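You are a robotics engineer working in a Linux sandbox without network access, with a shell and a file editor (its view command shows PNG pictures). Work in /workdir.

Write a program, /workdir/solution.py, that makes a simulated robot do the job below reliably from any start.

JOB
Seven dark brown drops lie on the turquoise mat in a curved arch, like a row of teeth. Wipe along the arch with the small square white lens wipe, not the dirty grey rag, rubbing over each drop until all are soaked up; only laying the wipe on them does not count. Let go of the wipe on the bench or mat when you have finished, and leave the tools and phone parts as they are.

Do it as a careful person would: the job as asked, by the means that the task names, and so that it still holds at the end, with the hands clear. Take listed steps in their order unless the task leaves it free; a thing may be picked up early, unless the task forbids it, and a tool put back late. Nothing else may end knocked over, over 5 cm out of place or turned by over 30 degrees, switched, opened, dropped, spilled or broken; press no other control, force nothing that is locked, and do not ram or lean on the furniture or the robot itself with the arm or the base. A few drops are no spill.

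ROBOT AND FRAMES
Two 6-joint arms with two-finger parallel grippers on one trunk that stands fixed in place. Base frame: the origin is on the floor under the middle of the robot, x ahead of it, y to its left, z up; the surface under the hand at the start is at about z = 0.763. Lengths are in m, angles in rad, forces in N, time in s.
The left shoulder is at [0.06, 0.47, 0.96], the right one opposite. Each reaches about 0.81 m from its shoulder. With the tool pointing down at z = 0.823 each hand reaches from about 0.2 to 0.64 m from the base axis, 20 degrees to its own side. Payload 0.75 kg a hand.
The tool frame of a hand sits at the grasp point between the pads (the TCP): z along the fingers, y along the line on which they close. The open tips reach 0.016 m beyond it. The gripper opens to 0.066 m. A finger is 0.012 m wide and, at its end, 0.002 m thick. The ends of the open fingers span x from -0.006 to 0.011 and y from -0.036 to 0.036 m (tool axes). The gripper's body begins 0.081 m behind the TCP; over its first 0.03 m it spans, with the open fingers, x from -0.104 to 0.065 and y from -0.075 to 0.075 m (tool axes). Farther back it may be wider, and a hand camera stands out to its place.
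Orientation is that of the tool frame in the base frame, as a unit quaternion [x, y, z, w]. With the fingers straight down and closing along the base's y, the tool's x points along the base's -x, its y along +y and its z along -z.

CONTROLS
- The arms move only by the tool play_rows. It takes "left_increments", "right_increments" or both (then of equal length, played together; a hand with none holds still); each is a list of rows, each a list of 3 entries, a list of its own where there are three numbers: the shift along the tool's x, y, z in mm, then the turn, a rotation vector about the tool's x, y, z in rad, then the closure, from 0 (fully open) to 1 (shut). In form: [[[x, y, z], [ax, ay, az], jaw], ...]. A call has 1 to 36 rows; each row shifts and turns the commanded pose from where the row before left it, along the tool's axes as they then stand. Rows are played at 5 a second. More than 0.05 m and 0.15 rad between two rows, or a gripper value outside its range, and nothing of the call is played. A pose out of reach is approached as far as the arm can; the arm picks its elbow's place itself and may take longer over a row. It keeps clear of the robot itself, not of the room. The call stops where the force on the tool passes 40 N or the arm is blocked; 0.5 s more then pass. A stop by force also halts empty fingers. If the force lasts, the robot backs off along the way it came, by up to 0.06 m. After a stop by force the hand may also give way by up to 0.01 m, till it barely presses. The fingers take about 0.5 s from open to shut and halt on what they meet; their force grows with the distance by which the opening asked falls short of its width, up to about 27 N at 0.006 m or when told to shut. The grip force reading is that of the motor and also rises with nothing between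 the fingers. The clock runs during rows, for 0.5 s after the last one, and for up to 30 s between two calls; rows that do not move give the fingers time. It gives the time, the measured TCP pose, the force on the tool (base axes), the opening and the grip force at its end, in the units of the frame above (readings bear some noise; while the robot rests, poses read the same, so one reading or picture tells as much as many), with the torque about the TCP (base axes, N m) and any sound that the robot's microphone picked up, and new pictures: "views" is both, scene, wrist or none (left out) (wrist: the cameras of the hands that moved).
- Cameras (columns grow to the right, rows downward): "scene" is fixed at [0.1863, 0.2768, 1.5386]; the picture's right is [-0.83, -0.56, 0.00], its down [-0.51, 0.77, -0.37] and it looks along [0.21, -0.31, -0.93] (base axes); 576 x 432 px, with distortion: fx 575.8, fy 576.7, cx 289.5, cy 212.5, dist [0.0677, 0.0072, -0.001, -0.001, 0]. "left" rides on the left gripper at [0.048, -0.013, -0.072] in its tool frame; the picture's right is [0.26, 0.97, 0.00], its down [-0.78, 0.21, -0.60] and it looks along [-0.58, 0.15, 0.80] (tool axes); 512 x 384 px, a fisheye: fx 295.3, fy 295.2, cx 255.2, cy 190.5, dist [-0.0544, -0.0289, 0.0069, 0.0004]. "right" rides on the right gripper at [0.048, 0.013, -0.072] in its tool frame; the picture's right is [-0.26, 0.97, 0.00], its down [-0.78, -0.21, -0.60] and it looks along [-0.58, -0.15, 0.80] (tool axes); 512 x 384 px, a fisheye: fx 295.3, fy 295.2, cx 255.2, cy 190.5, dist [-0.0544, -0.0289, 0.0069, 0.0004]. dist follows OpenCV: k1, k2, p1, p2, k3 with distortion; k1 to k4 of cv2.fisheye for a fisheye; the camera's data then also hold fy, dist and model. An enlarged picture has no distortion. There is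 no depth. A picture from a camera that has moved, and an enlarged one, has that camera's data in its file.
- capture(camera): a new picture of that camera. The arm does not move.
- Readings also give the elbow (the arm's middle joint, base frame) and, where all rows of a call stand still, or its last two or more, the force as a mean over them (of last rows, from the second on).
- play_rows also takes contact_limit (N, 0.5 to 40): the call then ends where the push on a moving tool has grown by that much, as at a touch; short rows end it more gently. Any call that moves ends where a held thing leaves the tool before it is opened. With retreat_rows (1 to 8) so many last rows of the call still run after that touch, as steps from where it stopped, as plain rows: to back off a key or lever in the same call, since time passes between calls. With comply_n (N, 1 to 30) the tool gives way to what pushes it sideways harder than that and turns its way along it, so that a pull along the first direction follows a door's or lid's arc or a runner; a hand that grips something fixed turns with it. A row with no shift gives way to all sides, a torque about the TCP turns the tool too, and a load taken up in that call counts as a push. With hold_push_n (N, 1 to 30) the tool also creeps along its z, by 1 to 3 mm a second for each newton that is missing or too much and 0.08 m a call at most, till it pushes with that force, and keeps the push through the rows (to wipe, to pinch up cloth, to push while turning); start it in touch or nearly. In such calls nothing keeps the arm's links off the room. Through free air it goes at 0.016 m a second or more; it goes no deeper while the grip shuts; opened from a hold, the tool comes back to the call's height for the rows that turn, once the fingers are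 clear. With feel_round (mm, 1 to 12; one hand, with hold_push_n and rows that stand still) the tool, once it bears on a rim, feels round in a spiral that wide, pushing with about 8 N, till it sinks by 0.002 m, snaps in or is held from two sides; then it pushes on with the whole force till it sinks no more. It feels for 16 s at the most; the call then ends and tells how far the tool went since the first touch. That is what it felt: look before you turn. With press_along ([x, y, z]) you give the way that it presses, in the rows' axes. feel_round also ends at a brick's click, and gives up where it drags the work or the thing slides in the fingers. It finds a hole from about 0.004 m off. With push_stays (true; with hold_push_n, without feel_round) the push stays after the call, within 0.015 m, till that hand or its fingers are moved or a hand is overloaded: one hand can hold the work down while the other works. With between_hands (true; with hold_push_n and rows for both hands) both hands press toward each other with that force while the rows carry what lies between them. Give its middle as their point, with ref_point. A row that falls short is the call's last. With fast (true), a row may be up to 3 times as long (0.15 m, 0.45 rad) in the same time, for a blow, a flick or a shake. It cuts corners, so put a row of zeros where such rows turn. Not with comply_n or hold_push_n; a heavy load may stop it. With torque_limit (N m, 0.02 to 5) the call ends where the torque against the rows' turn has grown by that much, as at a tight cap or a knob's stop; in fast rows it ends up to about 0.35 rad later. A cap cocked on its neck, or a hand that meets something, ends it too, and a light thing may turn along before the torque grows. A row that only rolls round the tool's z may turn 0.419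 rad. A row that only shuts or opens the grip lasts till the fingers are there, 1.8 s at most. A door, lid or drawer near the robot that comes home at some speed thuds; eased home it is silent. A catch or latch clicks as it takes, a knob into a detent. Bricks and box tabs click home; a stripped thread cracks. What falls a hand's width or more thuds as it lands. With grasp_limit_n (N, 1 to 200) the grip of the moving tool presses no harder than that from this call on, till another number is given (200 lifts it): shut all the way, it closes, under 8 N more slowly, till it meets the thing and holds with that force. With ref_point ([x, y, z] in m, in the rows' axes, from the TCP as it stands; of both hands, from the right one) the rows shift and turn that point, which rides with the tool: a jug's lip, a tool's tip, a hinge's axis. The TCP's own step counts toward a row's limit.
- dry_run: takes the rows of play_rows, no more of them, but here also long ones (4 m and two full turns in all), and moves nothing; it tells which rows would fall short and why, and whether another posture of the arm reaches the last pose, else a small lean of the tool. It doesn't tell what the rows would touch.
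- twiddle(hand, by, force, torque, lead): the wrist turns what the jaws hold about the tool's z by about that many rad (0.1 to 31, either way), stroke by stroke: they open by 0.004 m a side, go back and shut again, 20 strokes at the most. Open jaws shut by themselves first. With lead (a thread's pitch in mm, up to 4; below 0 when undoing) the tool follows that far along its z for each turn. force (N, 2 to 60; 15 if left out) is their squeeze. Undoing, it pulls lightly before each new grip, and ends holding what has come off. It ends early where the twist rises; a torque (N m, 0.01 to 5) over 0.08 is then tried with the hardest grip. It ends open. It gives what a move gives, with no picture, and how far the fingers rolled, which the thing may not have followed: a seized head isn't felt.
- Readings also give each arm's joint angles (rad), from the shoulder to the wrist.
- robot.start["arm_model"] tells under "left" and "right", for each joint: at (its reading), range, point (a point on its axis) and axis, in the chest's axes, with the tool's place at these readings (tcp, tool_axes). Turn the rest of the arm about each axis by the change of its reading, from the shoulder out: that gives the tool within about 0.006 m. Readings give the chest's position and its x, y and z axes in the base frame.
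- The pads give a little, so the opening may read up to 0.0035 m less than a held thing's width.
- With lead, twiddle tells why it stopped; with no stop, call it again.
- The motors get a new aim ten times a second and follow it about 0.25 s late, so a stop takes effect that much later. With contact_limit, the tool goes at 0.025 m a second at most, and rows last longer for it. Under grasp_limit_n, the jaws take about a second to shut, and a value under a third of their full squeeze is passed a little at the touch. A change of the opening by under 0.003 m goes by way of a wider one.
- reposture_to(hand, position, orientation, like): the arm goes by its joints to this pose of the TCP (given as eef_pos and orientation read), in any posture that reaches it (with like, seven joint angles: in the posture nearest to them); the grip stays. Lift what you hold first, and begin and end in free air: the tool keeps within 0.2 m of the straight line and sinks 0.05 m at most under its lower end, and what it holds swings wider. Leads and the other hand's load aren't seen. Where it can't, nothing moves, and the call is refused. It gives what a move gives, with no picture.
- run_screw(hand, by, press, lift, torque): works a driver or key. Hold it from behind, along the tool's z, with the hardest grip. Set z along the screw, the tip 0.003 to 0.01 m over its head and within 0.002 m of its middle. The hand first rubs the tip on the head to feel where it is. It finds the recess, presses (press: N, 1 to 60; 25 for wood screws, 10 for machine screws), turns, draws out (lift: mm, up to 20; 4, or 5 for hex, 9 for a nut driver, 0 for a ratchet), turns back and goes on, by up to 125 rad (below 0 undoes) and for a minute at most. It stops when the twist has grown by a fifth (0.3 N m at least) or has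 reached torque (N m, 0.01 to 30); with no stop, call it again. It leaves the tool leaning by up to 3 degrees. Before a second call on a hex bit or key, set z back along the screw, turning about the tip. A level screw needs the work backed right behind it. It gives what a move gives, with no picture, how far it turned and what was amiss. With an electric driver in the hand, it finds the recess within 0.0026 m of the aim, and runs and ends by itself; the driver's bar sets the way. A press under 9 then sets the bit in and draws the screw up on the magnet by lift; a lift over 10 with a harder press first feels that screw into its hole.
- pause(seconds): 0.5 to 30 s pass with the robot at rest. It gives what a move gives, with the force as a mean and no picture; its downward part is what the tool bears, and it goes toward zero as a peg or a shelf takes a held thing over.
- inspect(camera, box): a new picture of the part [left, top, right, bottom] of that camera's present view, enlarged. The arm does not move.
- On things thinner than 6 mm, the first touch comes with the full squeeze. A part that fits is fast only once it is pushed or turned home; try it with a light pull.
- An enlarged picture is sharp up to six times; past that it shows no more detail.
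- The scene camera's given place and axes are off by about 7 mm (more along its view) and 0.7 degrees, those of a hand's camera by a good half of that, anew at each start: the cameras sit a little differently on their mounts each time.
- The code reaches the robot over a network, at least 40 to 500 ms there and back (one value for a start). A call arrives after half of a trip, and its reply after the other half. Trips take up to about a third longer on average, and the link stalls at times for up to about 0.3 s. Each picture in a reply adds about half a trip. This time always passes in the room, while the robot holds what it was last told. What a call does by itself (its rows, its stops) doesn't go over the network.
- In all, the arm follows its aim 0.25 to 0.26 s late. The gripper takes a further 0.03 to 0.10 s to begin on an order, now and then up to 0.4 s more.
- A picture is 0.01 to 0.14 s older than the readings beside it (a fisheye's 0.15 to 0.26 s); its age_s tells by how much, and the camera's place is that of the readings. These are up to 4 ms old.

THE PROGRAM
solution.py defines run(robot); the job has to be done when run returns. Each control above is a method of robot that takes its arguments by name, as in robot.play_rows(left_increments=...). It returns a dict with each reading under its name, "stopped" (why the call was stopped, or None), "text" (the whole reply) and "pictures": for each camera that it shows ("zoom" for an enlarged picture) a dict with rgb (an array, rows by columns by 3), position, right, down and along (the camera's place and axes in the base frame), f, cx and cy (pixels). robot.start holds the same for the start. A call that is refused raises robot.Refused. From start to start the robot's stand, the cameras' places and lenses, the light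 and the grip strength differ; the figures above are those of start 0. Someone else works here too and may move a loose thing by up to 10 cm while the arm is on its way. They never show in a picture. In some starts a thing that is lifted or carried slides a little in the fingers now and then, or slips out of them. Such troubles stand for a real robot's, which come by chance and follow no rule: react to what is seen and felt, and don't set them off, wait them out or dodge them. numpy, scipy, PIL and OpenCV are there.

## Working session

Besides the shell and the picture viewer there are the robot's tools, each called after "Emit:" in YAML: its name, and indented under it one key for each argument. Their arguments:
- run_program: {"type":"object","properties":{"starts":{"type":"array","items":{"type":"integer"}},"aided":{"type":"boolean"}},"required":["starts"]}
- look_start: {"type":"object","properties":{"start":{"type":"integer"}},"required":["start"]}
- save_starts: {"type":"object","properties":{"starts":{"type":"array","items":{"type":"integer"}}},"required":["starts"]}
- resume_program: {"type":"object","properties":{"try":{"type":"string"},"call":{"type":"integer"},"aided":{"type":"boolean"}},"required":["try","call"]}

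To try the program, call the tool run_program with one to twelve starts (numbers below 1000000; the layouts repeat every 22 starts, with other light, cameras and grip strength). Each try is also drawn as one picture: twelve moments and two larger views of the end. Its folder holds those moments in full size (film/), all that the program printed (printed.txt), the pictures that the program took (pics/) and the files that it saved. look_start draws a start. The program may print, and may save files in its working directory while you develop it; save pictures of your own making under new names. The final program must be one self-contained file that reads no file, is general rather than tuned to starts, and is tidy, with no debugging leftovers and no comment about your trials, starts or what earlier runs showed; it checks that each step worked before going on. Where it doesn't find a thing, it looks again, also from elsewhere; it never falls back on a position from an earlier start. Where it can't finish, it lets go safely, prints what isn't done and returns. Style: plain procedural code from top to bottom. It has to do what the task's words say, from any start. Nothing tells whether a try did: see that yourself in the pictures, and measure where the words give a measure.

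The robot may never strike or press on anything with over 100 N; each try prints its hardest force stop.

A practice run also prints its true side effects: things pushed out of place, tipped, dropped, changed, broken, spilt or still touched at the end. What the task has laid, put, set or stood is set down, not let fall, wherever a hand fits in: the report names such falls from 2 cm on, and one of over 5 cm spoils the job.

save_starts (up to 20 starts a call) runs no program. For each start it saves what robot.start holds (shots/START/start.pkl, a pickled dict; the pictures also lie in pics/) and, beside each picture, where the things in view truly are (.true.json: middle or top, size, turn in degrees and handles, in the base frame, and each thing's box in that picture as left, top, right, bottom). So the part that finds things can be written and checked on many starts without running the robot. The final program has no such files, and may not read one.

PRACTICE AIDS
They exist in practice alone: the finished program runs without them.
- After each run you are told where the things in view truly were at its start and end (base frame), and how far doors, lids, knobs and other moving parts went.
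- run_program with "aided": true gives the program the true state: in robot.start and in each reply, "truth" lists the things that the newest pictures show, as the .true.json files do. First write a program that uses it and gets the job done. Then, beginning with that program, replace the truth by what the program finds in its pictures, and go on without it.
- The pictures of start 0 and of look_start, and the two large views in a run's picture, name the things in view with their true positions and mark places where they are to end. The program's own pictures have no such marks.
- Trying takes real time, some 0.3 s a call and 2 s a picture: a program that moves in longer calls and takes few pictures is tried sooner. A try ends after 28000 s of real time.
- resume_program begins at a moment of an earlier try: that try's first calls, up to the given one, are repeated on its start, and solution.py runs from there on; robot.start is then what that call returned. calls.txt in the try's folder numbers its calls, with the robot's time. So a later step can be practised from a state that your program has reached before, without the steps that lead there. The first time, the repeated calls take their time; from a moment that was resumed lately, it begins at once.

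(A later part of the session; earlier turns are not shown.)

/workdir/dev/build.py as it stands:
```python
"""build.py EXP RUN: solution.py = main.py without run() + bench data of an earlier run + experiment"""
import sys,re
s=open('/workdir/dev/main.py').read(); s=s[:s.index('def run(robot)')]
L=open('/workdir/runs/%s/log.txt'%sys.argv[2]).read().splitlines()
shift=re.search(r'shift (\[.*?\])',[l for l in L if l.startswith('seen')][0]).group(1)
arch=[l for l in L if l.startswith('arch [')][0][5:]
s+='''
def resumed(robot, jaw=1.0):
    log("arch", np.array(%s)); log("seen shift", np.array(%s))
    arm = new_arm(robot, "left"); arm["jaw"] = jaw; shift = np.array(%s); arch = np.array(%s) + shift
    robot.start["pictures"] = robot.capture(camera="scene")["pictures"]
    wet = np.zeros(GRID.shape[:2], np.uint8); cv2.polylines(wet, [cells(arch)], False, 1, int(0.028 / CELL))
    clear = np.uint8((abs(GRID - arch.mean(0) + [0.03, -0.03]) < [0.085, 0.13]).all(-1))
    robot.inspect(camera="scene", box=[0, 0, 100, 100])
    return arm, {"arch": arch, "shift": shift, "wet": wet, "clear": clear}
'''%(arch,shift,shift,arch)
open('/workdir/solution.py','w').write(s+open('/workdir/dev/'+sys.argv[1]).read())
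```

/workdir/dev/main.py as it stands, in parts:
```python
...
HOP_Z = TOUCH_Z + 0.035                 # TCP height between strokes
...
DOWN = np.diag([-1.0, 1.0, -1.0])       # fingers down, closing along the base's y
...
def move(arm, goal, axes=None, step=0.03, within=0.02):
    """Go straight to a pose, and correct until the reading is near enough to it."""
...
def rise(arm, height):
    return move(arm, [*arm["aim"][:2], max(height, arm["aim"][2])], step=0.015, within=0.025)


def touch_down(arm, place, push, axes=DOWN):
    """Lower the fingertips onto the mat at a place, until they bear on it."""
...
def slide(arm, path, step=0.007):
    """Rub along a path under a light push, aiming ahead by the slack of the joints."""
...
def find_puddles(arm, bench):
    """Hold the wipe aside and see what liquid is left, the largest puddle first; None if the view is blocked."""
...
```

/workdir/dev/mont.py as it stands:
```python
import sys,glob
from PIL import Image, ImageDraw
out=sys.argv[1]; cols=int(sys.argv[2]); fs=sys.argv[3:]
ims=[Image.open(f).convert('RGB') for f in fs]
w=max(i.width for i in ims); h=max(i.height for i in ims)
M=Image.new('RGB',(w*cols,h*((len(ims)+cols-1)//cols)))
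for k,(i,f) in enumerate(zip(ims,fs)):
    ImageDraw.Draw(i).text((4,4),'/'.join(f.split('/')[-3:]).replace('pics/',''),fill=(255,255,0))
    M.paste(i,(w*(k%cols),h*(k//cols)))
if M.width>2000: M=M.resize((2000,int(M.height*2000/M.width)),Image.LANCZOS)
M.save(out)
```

View /tmp/o.png

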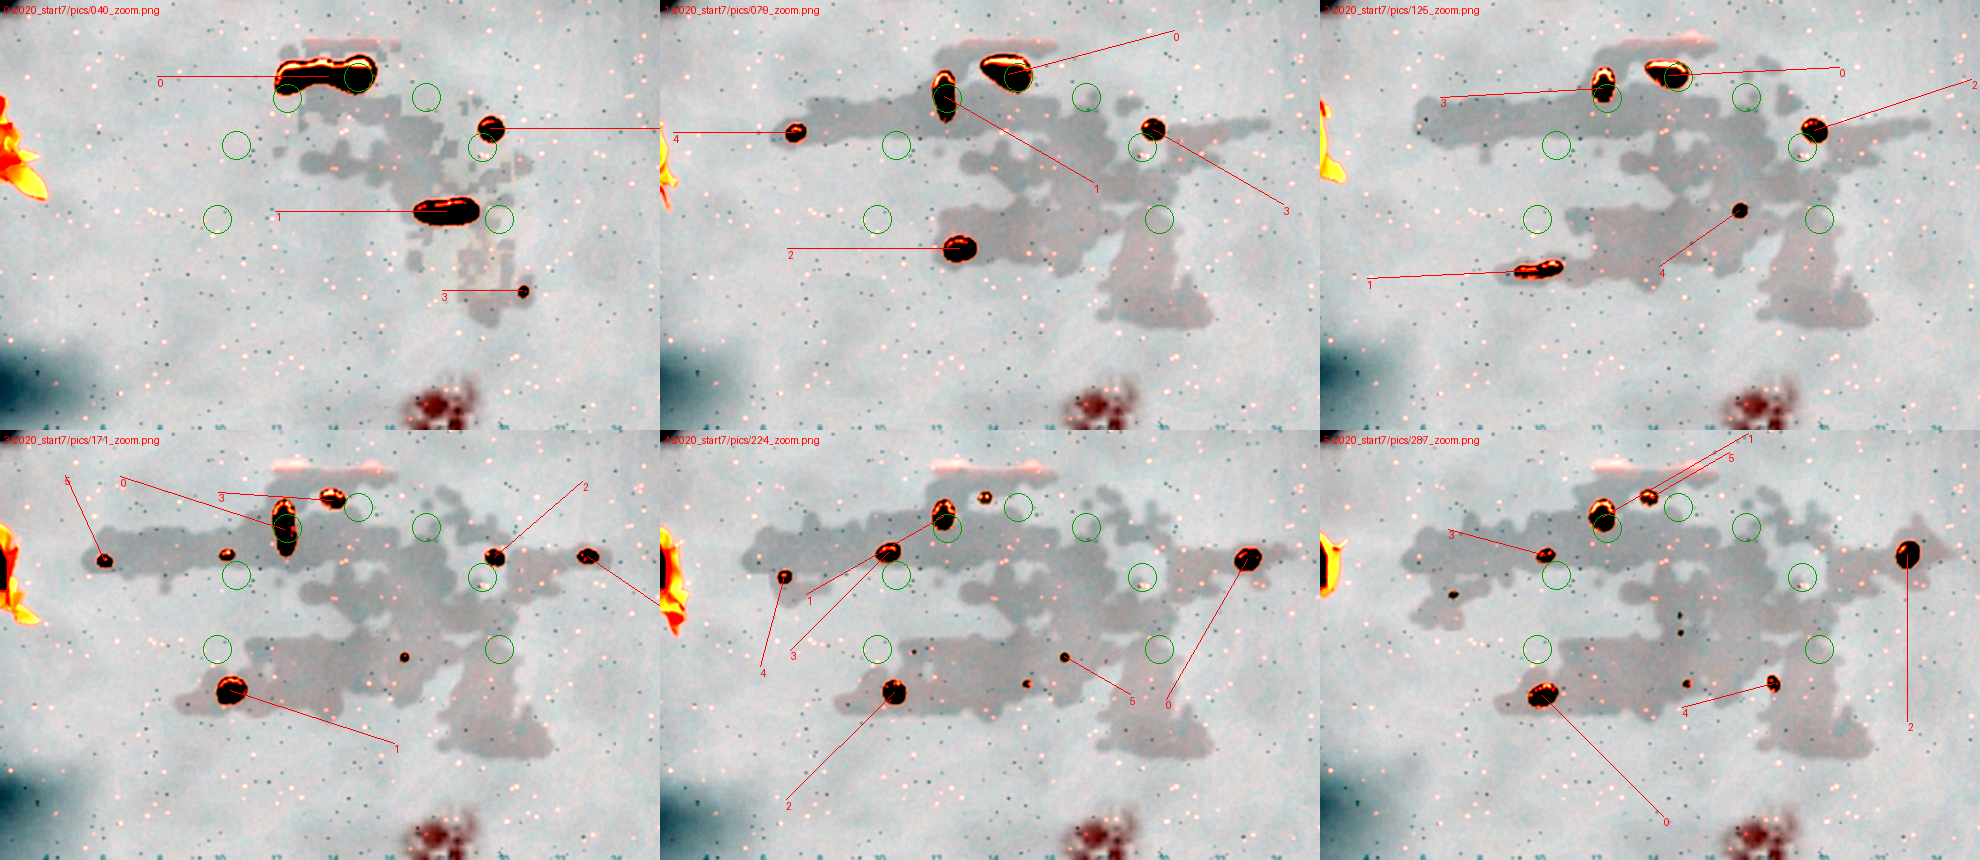

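```bash
cd /workdir; sed -n '/^def run/,$p' runs/012_start2/solution.py | head -30; sed -n '/^def run/,$p' runs/011_start2/solution.py | head -30; head -3 runs/014_start2/calls.txt;  python dev/mont.py /tmp/m.png 5 $(ls runs/014_start2/pics/*.png) $(ls runs/013_start2/pics/*.png | tail -10)
```

```text
def run(robot):
    v=which(robot,TABLE); log('variant',v)
    L,S,c,D,mid=setup(robot)
    A=down(np.radians(-14))
    path=np.array([D[0]+0.7*(D[0]-D[1]),*D,D[-1]+0.5*(D[-1]-D[-2])])
    z0=pinch(L,c+[0.005,0],A)
    slow(L,path[:5],2,S,3); away(L,c,mid,robot)
    if v in (0,1):
        o=np.array([c[0]-0.025,c[1]-0.045])
        for k in range(2):
            go(L,[*o,0.82]); go(L,[*o,0.79],tol=0.004); touch(L,[2,5][v])
            for rep in range(8):
                t=np.linspace(0,1,37); P=np.stack([0.03*np.sin(2*np.pi*t),0.055*np.sin(2*np.pi*4*t)*0.9],-1)
                play(L,[[*d,0] for d in np.diff(P,axis=0)],hold_push_n=[2,5][v]); show('rub',L)
            side(S,tcp(L)); lift(L,0.05); away(L,c,o,robot)
            slow(L,path[4:],2,S,3); away(L,c,mid,robot)
    else:
        if v==3:
            go(L,[c[0]-0.02,c[1]-0.03,0.83]); go(L,[c[0]-0.02,c[1]-0.03,0.80],tol=0.004)
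        for k in range(30):
            robot.pause(seconds=30)
            if k%10==9: side(S,tcp(L))
        slow(L,path[4:],2,S,3); away(L,c,mid,robot)
def run(robot):
    mid=[0.41,0.115]
    for k in range(4):
        for _ in range(2): robot.pause(seconds=30)
        zoom(robot,'scene',mid,0.08)
    L=new_arm(robot,'left'); L['jaw']=0.65
    g=np.array([0.42,0.05])
    go(L,[*g,0.85],down(0)); go(L,[*g,0.80],tol=0.003);  go(L,[*g,0.7835],tol=0.0015,step=0.004); show('low',L); robot.capture(camera='left')
    play(L,[[0,0,0]]*2,jaw=1.0,grasp_limit_n=1); show('close',L)
    go(L,[*g,0.80],step=0.004); show('up',L)
    go(L,[0.39,0.0,0.81],step=0.004); go(L,[0.36,0.0,0.86],step=0.005); show('up',L); robot.capture(camera='right')
    go(L,[0.33,0.12,0.87]); robot.pause(seconds=3); robot.capture(camera='right')
    away(L,np.array([0.39,0.24]),mid,robot)
1 2.9 s play_rows
2 4.2 s play_rows
3 5.4 s pause
```

View /tmp/m.png

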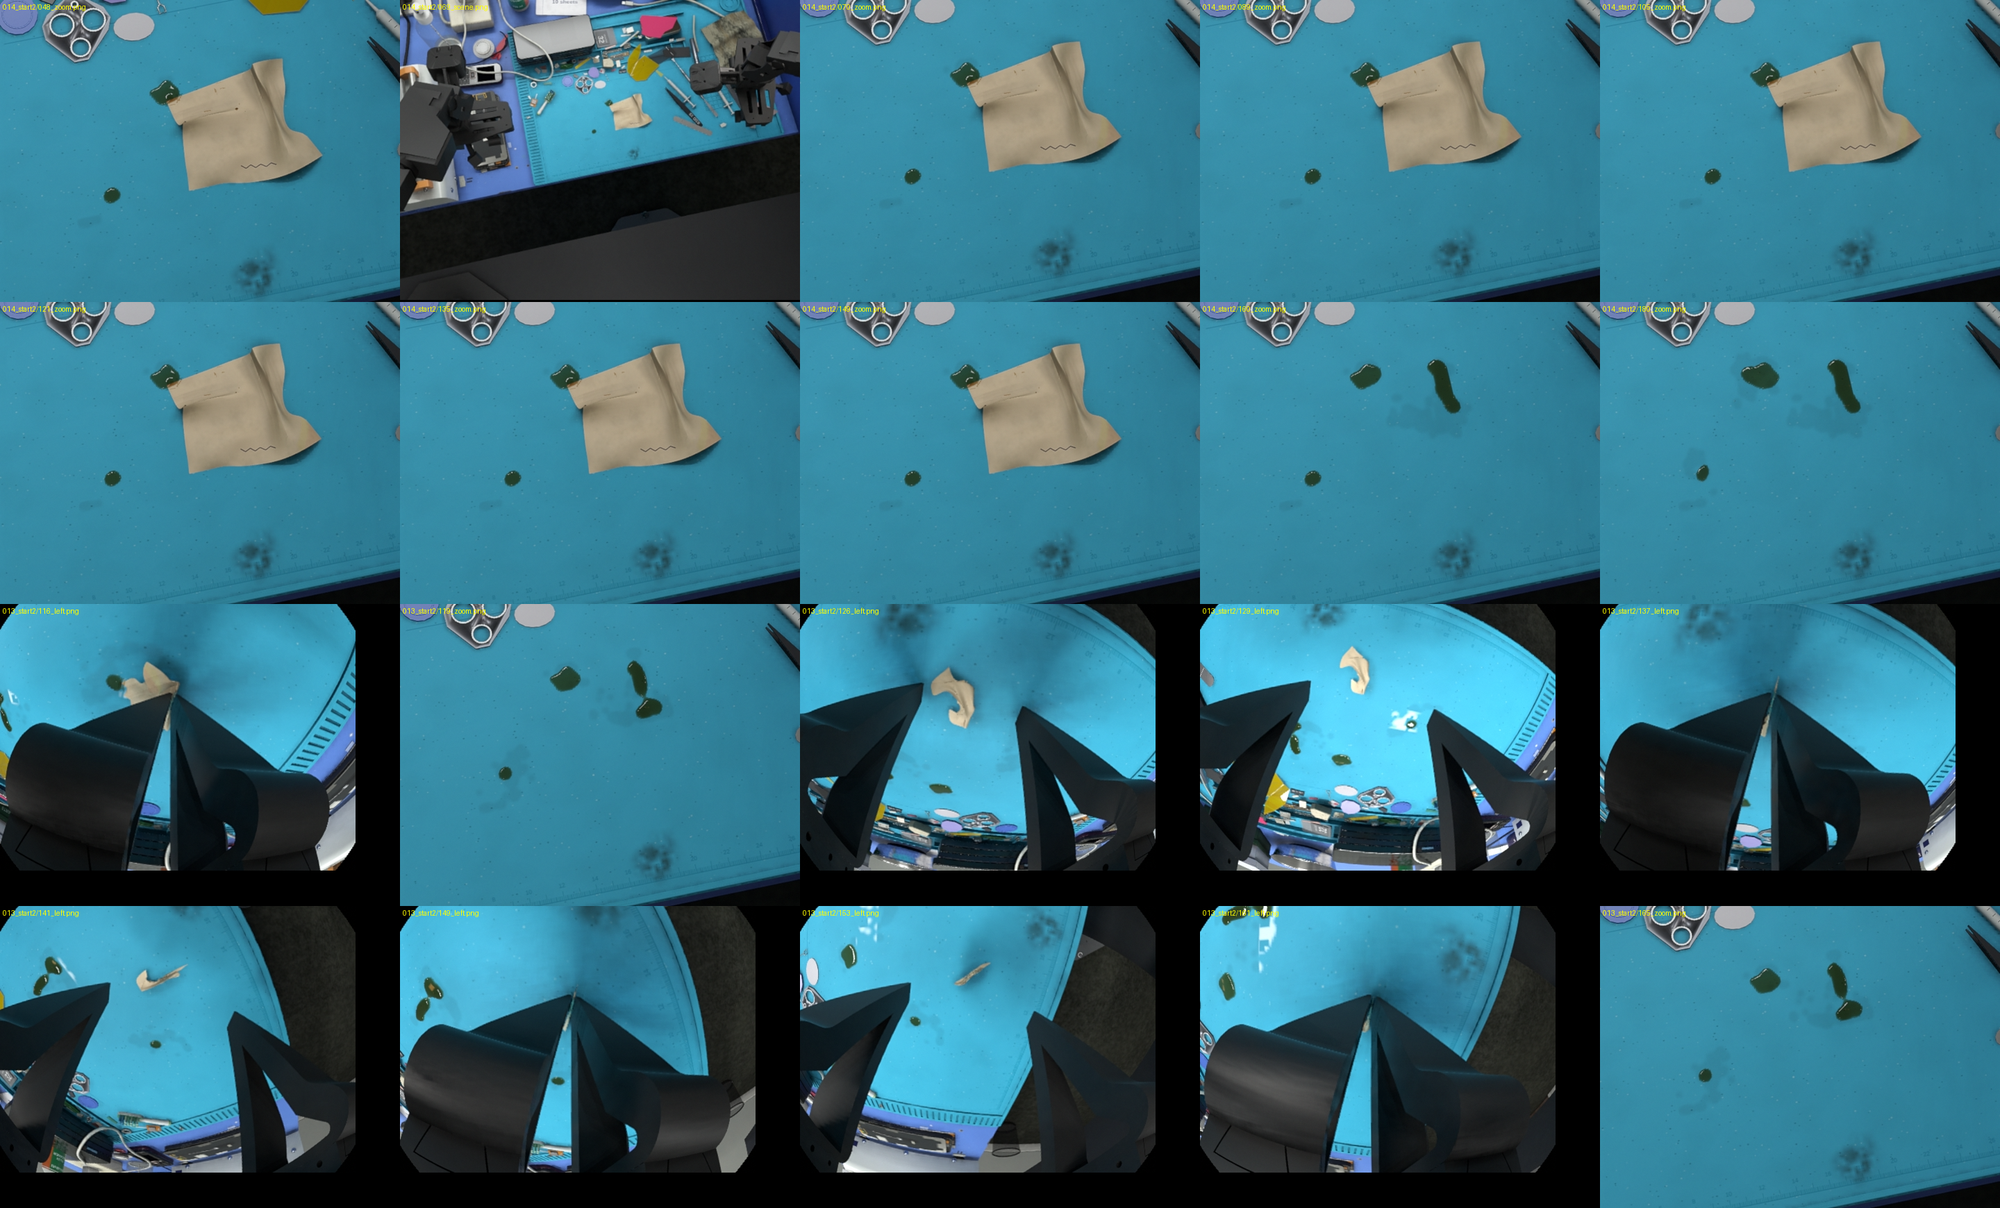

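```bash
cd /workdir; ls runs/017_start2/pics/*.png | xargs -n1 basename | tr '\n' ' '; python dev/mont.py /tmp/m.png 5 $(ls runs/017_start2/pics/*.png)
```

```text
039_zoom.png 040_left.png 043_left.png 044_right.png 048_left.png 049_right.png 053_scene.png 054_zoom.png 059_left.png 060_right.png 064_left.png 065_right.png 069_zoom.png 078_left.png 082_zoom.png 
```

View /tmp/m.png

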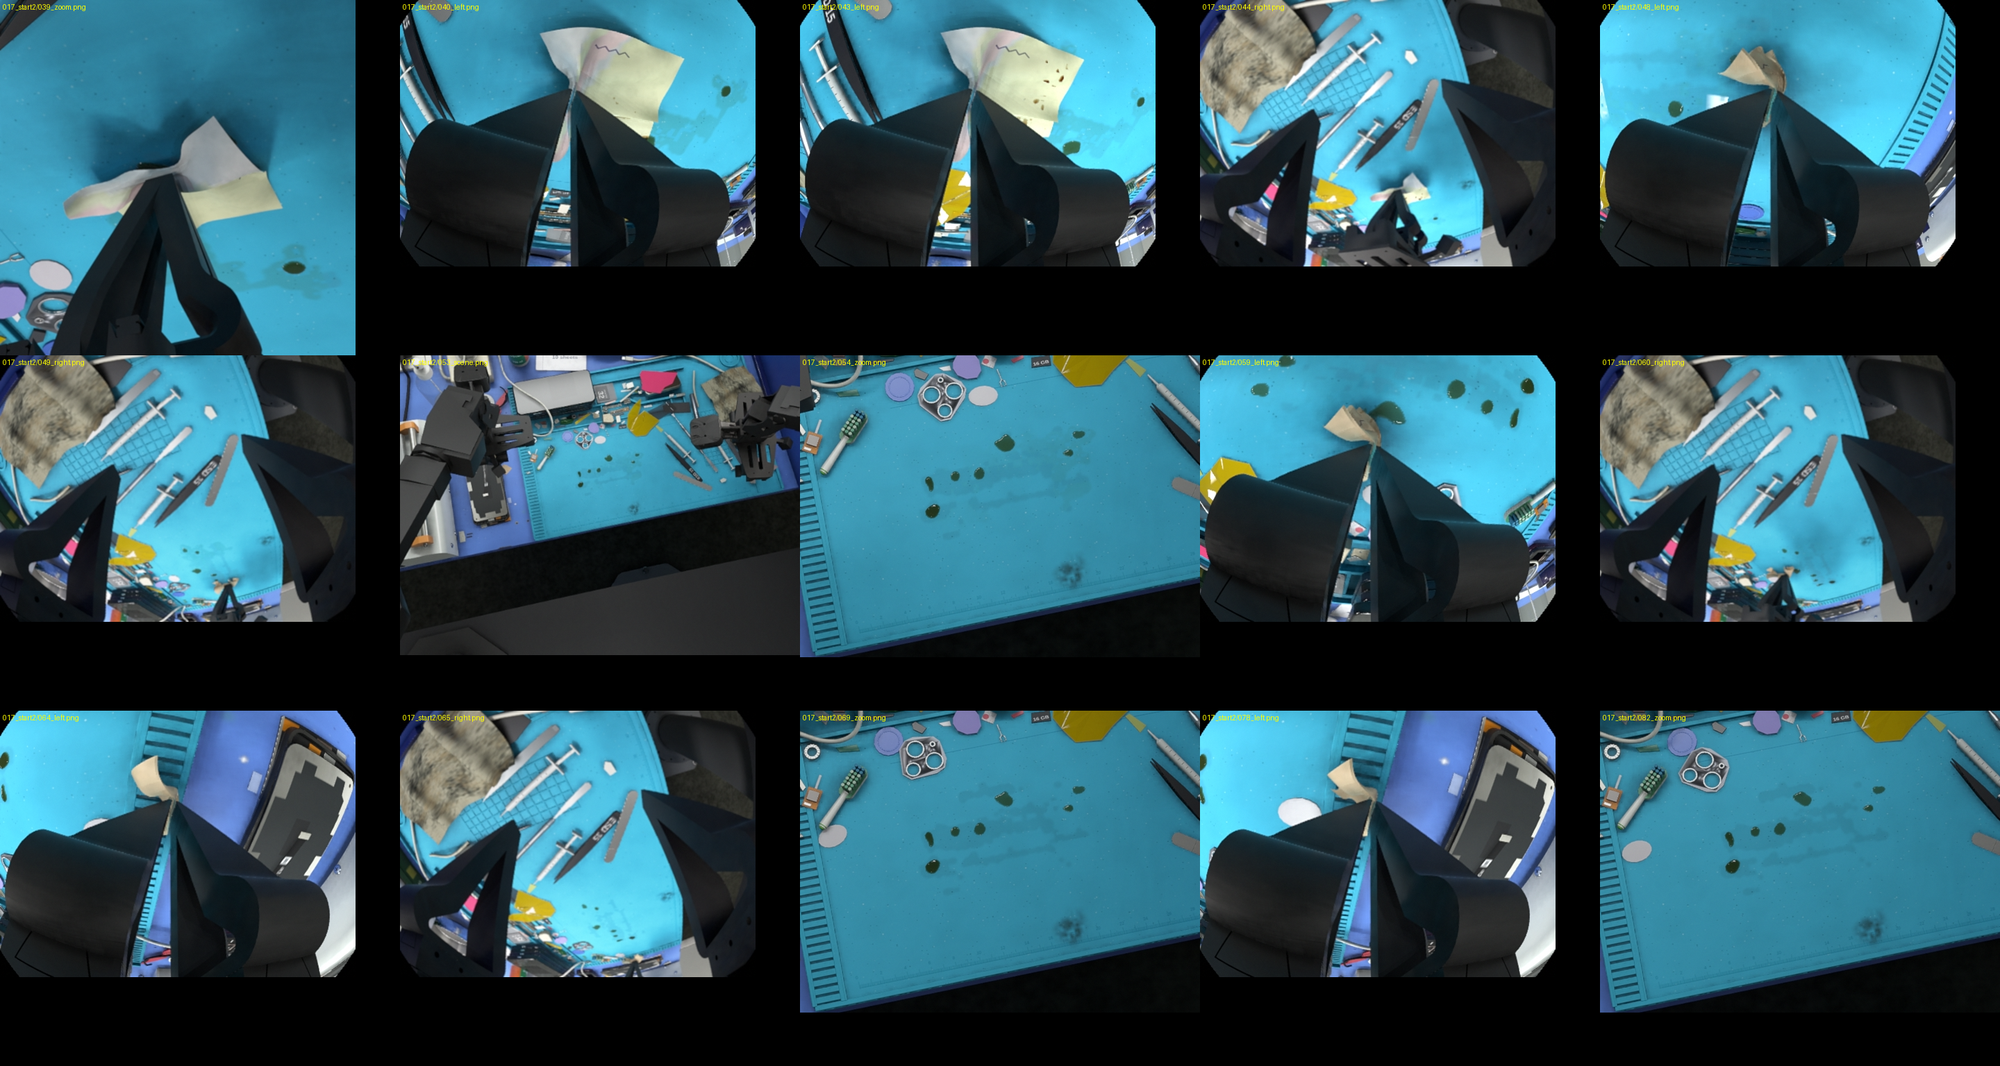

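```bash
cd /workdir; cat > dev/x3.py <<'E'
def close(robot):
    robot.inspect(camera="left", box=[140, 40, 380, 220])
def run(robot):
    arm, bench = resumed(robot)
    P = find_puddles(arm, bench)
    for (middle, area), way, step in ((P[0], np.array([-1.0, 0.0]), 0.001), (P[1], np.array([0.0, 1.0]), 0.002)):
        start = middle + [0.008, 0] - 0.012 * way
        rise(arm, HOP_Z); move(arm, [*start, HOP_Z], DOWN); robot.pause(seconds=0.5); close(robot)
        touch_down(arm, start, 2); close(robot)
        for k in range(4):
            slide(arm, np.array([start + 0.025 * k * way, start + 0.025 * (k + 1) * way]), step); close(robot)
        find_puddles(arm, bench)
    robot.pause(seconds=30); find_puddles(arm, bench)
E
python dev/build.py x3.py 020_start7; sed -n 28,32p runs/020_start7/calls.txt
```

```text
28 70.7 s play_rows
29 72.1 s play_rows
30 74.2 s play_rows
31 74.5 s inspect
32 76.2 s play_rows
```

Emit:
resume_program:
  try: "020_start7"
  call: 30

```text
start 7: the program ran to its end; ended at 187 s after 51 calls; force stops 0; side effects: wipe is still touched; picture: runs/023_start7/film.png
truly, at the start (base frame, m): lens wipe middle [0.34, 0.24, 0.764], its own corners [[0.315, 0.292, 0.767], [0.293, 0.206, 0.763], [0.365, 0.189, 0.764], [0.386, 0.274, 0.766]], 100% lying open; steel spatula middle [0.308, -0.054, 0.765], turned 54.0 degrees; black tweezers arm middle [0.346, -0.049, 0.767], turned to 3.0 degrees (shut 3.0, open 0.0); black tweezers middle [0.353, -0.045, 0.764], turned 29.0 degrees; glue syringe plunger middle [0.367, -0.058, 0.766], slid to 0.0 (shut 0.0, open 0.019); laminator lid middle [0.386, 0.602, 0.861], turned to -0.0 degrees (shut 0.0, open 100.0); glue syringe middle [0.399, -0.039, 0.766], turned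 -150.0 degrees; glue crumb middle [0.297, -0.119, 0.764], turned -90.0 degrees; new screen middle [0.393, 0.38, 0.769], turned -178.0 degrees; steel spudger middle [0.392, -0.08, 0.766], turned 23.0 degrees; open phone frame middle [0.385, 0.378, 0.765], turned 179.0 degrees; backlight panel middle [0.377, 0.375, 0.761], turned -177.0 degrees; spray pump middle [0.585, 0.427, 0.924], slid to -0.0 (shut 0.0, open 0.006); flux syringe plunger middle [0.337, -0.14, 0.766], slid to 0.0 (shut 0.0, open 0.019); tape wad middle [0.291, 0.442, 0.761], turned -90.0 degrees; flux syringe middle [0.374, -0.129, 0.766], turned -164.0 degrees
truly, at the end (base frame, m): lens wipe middle [0.337, 0.23, 0.836], its own corners [[0.328, 0.224, 0.829], [0.336, 0.224, 0.83], [0.345, 0.226, 0.834], [0.333, 0.236, 0.835]], 8% lying open; toothbrush head middle [0.423, 0.244, 0.769], turned -43.0 degrees; charging port flex middle [0.434, 0.266, 0.766], turned -118.0 degrees; film tab middle [0.347, 0.336, 0.76], turned -90.0 degrees; circuit strip middle [0.466, 0.233, 0.763], turned -90.0 degrees; round pry pick middle [0.463, 0.188, 0.764], turned -90.0 degrees; camera bezel middle [0.447, 0.154, 0.764], turned -90.0 degrees; backlight panel middle [0.377, 0.375, 0.761], turned -177.0 degrees; open phone frame middle [0.385, 0.378, 0.765], turned 179.0 degrees; new screen middle [0.393, 0.38, 0.769], turned -178.0 degrees; plastic shim middle [0.47, 0.168, 0.764], turned -90.0 degrees; antenna strip middle [0.489, 0.2, 0.763], turned -90.0 degrees; warranty label middle [0.496, 0.234, 0.763], turned -90.0 degrees; earthing clip middle [0.496, 0.216, 0.766], turned -90.0 degrees; connector cover middle [0.499, 0.249, 0.763], turned -90.0 degrees; plastic disc middle [0.441, 0.12, 0.763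], turned -90.0 degrees
truly, parts that move: black tweezers arm turns from 3 (shut) to 0 (open) degrees: 3 at the start, 3 to 3 on the way, 3 at the end; glue syringe plunger slides from 0 (shut) to 19 (open) mm: 0 at the start, 0 to 0 on the way, 0 at the end; laminator lid turns from 0 (shut) to 100 (open) degrees: -0 at the start, -0 to -0 on the way, -0 at the end; spray pump slides from 0 (shut) to 6 (open) mm: -0 at the start, -0 to -0 on the way, -0 at the end; flux syringe plunger slides from 0 (shut) to 19 (open) mm: 0 at the start, 0 to 0 on the way, 0 at the end
```

```bash
cd /workdir; ls runs/023_start7/pics/*.png | xargs -n1 basename | tr '\n' ' '; grep -E "SURVEY|slide" runs/023_start7/log.txt; python dev/mont.py /tmp/m.png 6 $(ls runs/023_start7/pics/*zoom.png | tail -16); python dev/vol.py runs/023_start7 | cut -c1-200
```

```text
042_scene.png 043_zoom.png 046_zoom.png 051_zoom.png 058_zoom.png 061_zoom.png 064_zoom.png 067_zoom.png 070_zoom.png 073_zoom.png 078_zoom.png 085_zoom.png 087_zoom.png 090_zoom.png 092_zoom.png 095_zoom.png 098_zoom.png 103_zoom.png SURVEY t 77.0 area 559 [(341, 0.399, 0.122), (159, 0.352, 0.081), (54, 0.38, 0.065), (5, 0.324, 0.054)]
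slide miss [-5.0, -2.0] bias [0.0, 0.0]
slide miss [-5.0, -2.0] bias [0.0, 0.0]
slide miss [-6.0, -1.0] bias [0.0, 0.0]
slide miss [-5.0, 0.0] bias [0.0, 0.0]
SURVEY t 120.2 area 487 [(270, 0.399, 0.124), (159, 0.352, 0.081), (54, 0.38, 0.065), (5, 0.324, 0.054)]
slide miss [-2.0, 3.0] bias [0.0, 0.0]
slide miss [-2.0, 4.0] bias [0.0, 0.0]
slide miss [-3.0, 4.0] bias [0.0, 0.0]
slide miss [-4.0, 5.0] bias [0.0, 0.0]
SURVEY t 152.3 area 356 [(272, 0.399, 0.124), (52, 0.356, 0.161), (27, 0.368, 0.069), (5, 0.324, 0.054)]
SURVEY t 186.1 area 360 [(276, 0.399, 0.124), (52, 0.356, 0.161), (27, 0.368, 0.069), (5, 0.324, 0.054)]
023_start7/pics/046_zoom.png film 2998 [0.944 0.942 0.943] area 455 aOD 387 [(257, 0.63, 0.46, 0.29), (149, 0.58, 0.37, 0.19), (49, 0.64, 0.45, 0.27)]
023_start7/pics/073_zoom.png film 4614 [0.94  0.937 0.938] area 404 aOD 347 [(185, 0.63, 0.48, 0.32), (147, 0.58, 0.36, 0.19), (50, 0.64, 0.45, 0.27), (22, 0.59, 0.39, 0.23)]
023_start7/pics/098_zoom.png film 5620 [0.941 0.936 0.936] area 410 aOD 352 [(187, 0.63, 0.48, 0.32), (150, 0.58, 0.38, 0.21), (48, 0.57, 0.37, 0.19), (25, 0.63, 0.42, 0.25)]
023_start7/pics/103_zoom.png film 5581 [0.941 0.936 0.936] area 410 aOD 353 [(187, 0.62, 0.48, 0.32), (150, 0.58, 0.38, 0.21), (48, 0.57, 0.36, 0.2), (25, 0.62, 0.42, 0.25)]
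```

View /tmp/m.png

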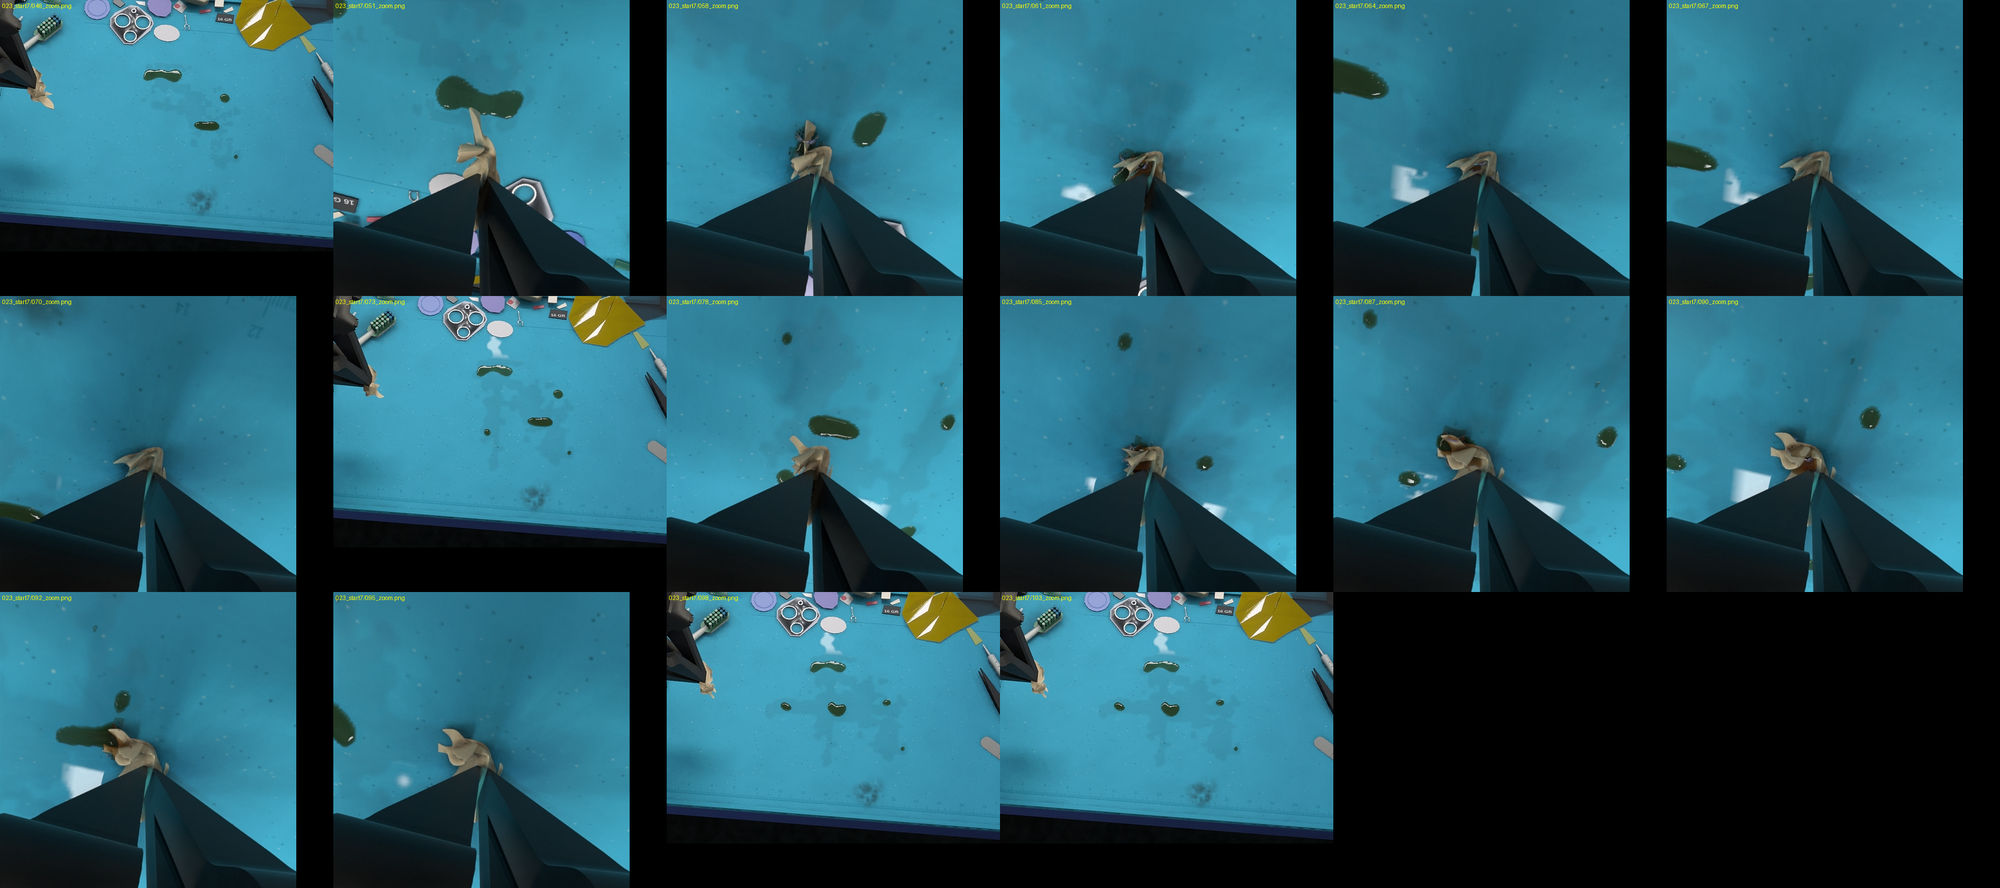

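```bash
cd /workdir; P=runs/020_start7/pics; python dev/mont.py /tmp/m.png 3 $P/040_zoom.png $P/079_zoom.png $P/125_zoom.png $P/224_zoom.png $P/550_zoom.png $P/818_zoom.png; sed -n '/^def slide/,/^def holding/p' runs/020_start7/solution.py; awk '/SURVEY t 74/,/SURVEY t 129/' runs/020_start7/log.txt | cut -c1-150
```

```text
def slide(arm, path):
    """Rub along a path under a light push, in one go, aiming ahead by the slack of the joints."""
    points = spaced(np.array(path), 40)
    way = unit(np.gradient(points, axis=0))
    outward = unit(points - SHOULDER)
    aims = points + arm["bias"]
    for axis in (outward, outward[:, ::-1] * [-1, 1]):
        aims += SLACK * axis * np.clip(3 * (way * axis).sum(axis=1, keepdims=True), -1, 1)
    aims = np.vstack([arm["aim"][:2], aims])
    count = min(36, int(np.linalg.norm(np.diff(aims, axis=0), axis=1).sum() / 0.0045) + 1)
    if not play(arm, [[*aim, arm["aim"][2]] for aim in spaced(aims, count + 1)[1:]], hold_push_n=2):
        return False
    miss = points[-1] - tcp(arm)[:2]
    arm["bias"] = np.clip(arm["bias"] + 0.4 * miss, -0.012, 0.012)
    log("slide miss", (miss * 1000).round(), "bias", (arm["bias"] * 1000).round())  # DEV
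    return holding(arm) and np.linalg.norm(miss) < 0.02 and tcp(arm)[2] < TOUCH_Z + 0.01


def holding(arm):
SURVEY t 74.2 area 561 [(342, 0.399, 0.122), (160, 0.352, 0.081), (54, 0.38, 0.065), (4, 0.324, 0.054)]
STROKE 342 [0.3987, 0.1219] to [0.3987, 0.1819] cost 0.33
    1 {} t 76.2 [0.3405, 0.2466, 0.8489] [-0.0, -1.0, 0.0] F [5.6, -4.5, -1.8] open 0.0017 8.4  
    6 {} t 78.1 [0.393, 0.107, 0.8166] [0.0, -7.0, -3.0] F [-11.4, 12.4, 2.1] open 0.0017 7.9  
    3 {} t 79.5 [0.3956, 0.1034, 0.7868] [-2.0, -3.0, -6.0] F [1.2, -0.1, 4.6] open 0.0017 7.6  
    3 {'hold_push_n': 2} t 80.9 [0.3955, 0.1034, 0.7827] [-2.0, -3.0, -2.0] F [0.5, 1.1, 4.8] open 0.0017 8.2  
    3 {'hold_push_n': 2} t 82.2 [0.3957, 0.1031, 0.7798] [-3.0, -3.0, -7.0] F [0.8, -1.2, 7.2] open 0.0017 7.3  
    3 {'hold_push_n': 2} t 83.6 [0.3957, 0.1032, 0.7797] [-3.0, -3.0, -10.0] F [1.5, -1.2, 8.4] open 0.0017 7.7  
    21 {'hold_push_n': 2} t 88.6 [0.3923, 0.1787, 0.7801] [-0.0, 12.0, -10.0] F [8.6, -18.2, 7.9] open 0.0017 8.4  
slide miss [6.0, 3.0] bias [-3.0, -0.0]
STROKE 160 [0.3517, 0.0806] to [0.3517, 0.1406] cost 7.2
    3 {} t 90.0 [0.3875, 0.1961, 0.8013] [5.0, -5.0, 13.0] F [-2.0, 0.7, -8.6] open 0.0017 7.8  
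    5 {} t 91.8 [0.3494, 0.0655, 0.8144] [-1.0, -5.0, -0.0] F [-9.9, 14.2, 1.1] open 0.0017 7.5  
    3 {} t 93.2 [0.3514, 0.0621, 0.786] [-3.0, -2.0, -5.0] F [3.4, -2.3, 4.7] open 0.0017 8.2  
    3 {'hold_push_n': 2} t 94.5 [0.3514, 0.0621, 0.7814] [-3.0, -2.0, -0.0] F [3.8, -3.7, 5.3] open 0.0017 8.2  
    3 {'hold_push_n': 2} t 95.9 [0.3514, 0.0616, 0.7798] [-3.0, -1.0, -8.0] F [0.7, 1.3, 7.6] open 0.0017 7.4  
    21 {'hold_push_n': 2} t 100.9 [0.3486, 0.139, 0.7796] [1.0, 12.0, -10.0] F [7.6, -18.9, 8.3] open 0.0017 7.6  
slide miss [3.0, 2.0] bias [-2.0, 0.0]
STROKE 54 [0.3805, 0.0652] to [0.3805, 0.0052] cost 0.0
    3 {} t 102.3 [0.3448, 0.1552, 0.804] [5.0, -4.0, 10.0] F [3.9, -6.2, -8.0] open 0.0017 7.4  
    3 {} t 103.7 [0.377, 0.0911, 0.8166] [2.0, -6.0, -3.0] F [-10.4, 14.1, 1.9] open 0.0017 8.1  
    3 {} t 105.0 [0.3802, 0.0872, 0.787] [-1.0, -2.0, -6.0] F [2.0, -1.3, 3.9] open 0.0017 8.3  
    3 {'hold_push_n': 2} t 106.4 [0.3801, 0.0871, 0.7831] [-1.0, -2.0, -2.0] F [2.8, -2.0, 4.3] open 0.0017 8.0  
    3 {'hold_push_n': 2} t 107.8 [0.3798, 0.0873, 0.7798] [-1.0, -2.0, -7.0] F [-3.3, 4.6, 7.2] open 0.0017 7.9  
    3 {'hold_push_n': 2} t 109.2 [0.3798, 0.0873, 0.7797] [-1.0, -2.0, -10.0] F [-3.0, 3.8, 7.7] open 0.0017 7.1  
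    21 {'hold_push_n': 2} t 114.1 [0.3826, 0.0018, 0.7793] [-6.0, -7.0, -10.0] F [-13.0, 24.6, 7.1] open 0.0017 8.3  
slide miss [-2.0, 3.0] bias [-3.0, 2.0]
STROKE 4 [0.3238, 0.054] to [0.3238, 0.0822] cost 0.0
    3 {} t 115.5 [0.3732, 0.0034, 0.793] [4.0, -8.0, 21.0] F [-0.8, 2.8, -8.0] open 0.0017 7.1  
    3 {} t 116.9 [0.3204, 0.0415, 0.8036] [1.0, -6.0, 10.0] F [10.3, -16.8, -4.3] open 0.0017 8.4  
    3 {} t 118.3 [0.3227, 0.0372, 0.7912] [-2.0, -2.0, -10.0] F [1.7, -4.2, 4.2] open 0.0017 7.8  
    3 {'hold_push_n': 2} t 119.7 [0.3224, 0.0377, 0.7868] [-1.0, -2.0, -6.0] F [2.4, -4.0, 4.8] open 0.0017 8.2  
    3 {'hold_push_n': 2} t 121.1 [0.3223, 0.0378, 0.7815] [-1.0, -2.0, -5.0] F [0.2, -1.4, 4.4] open 0.0017 7.5  
    3 {'hold_push_n': 2} t 122.5 [0.3225, 0.0376, 0.7801] [-1.0, -2.0, -9.0] F [-1.1, 2.4, 7.7] open 0.0017 7.9  
    14 {'hold_push_n': 2} t 126.0 [0.3224, 0.0839, 0.7796] [1.0, 10.0, -9.0] F [7.2, -19.8, 8.1] open 0.0017 8.0  
slide miss [1.0, -2.0] bias [-2.0, 1.0]
    3 {} t 127.4 [0.3197, 0.1012, 0.8017] [3.0, -7.0, 12.0] F [-0.2, -2.5, -7.8] open 0.0017 7.6  
    6 {} t 129.4 [0.3397, 0.2466, 0.8464] [1.0, -1.0, 3.0] F [10.7, -4.4, -6.9] open 0.0017 8.2  
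hidden 1.75
SURVEY t 129.4 area 334 [(115, 0.399, 0.115), (83, 0.392, 0.137), (70, 0.339, 0.132), (40, 0.38, 0.064), (26, 0.379, 0.19)]
```

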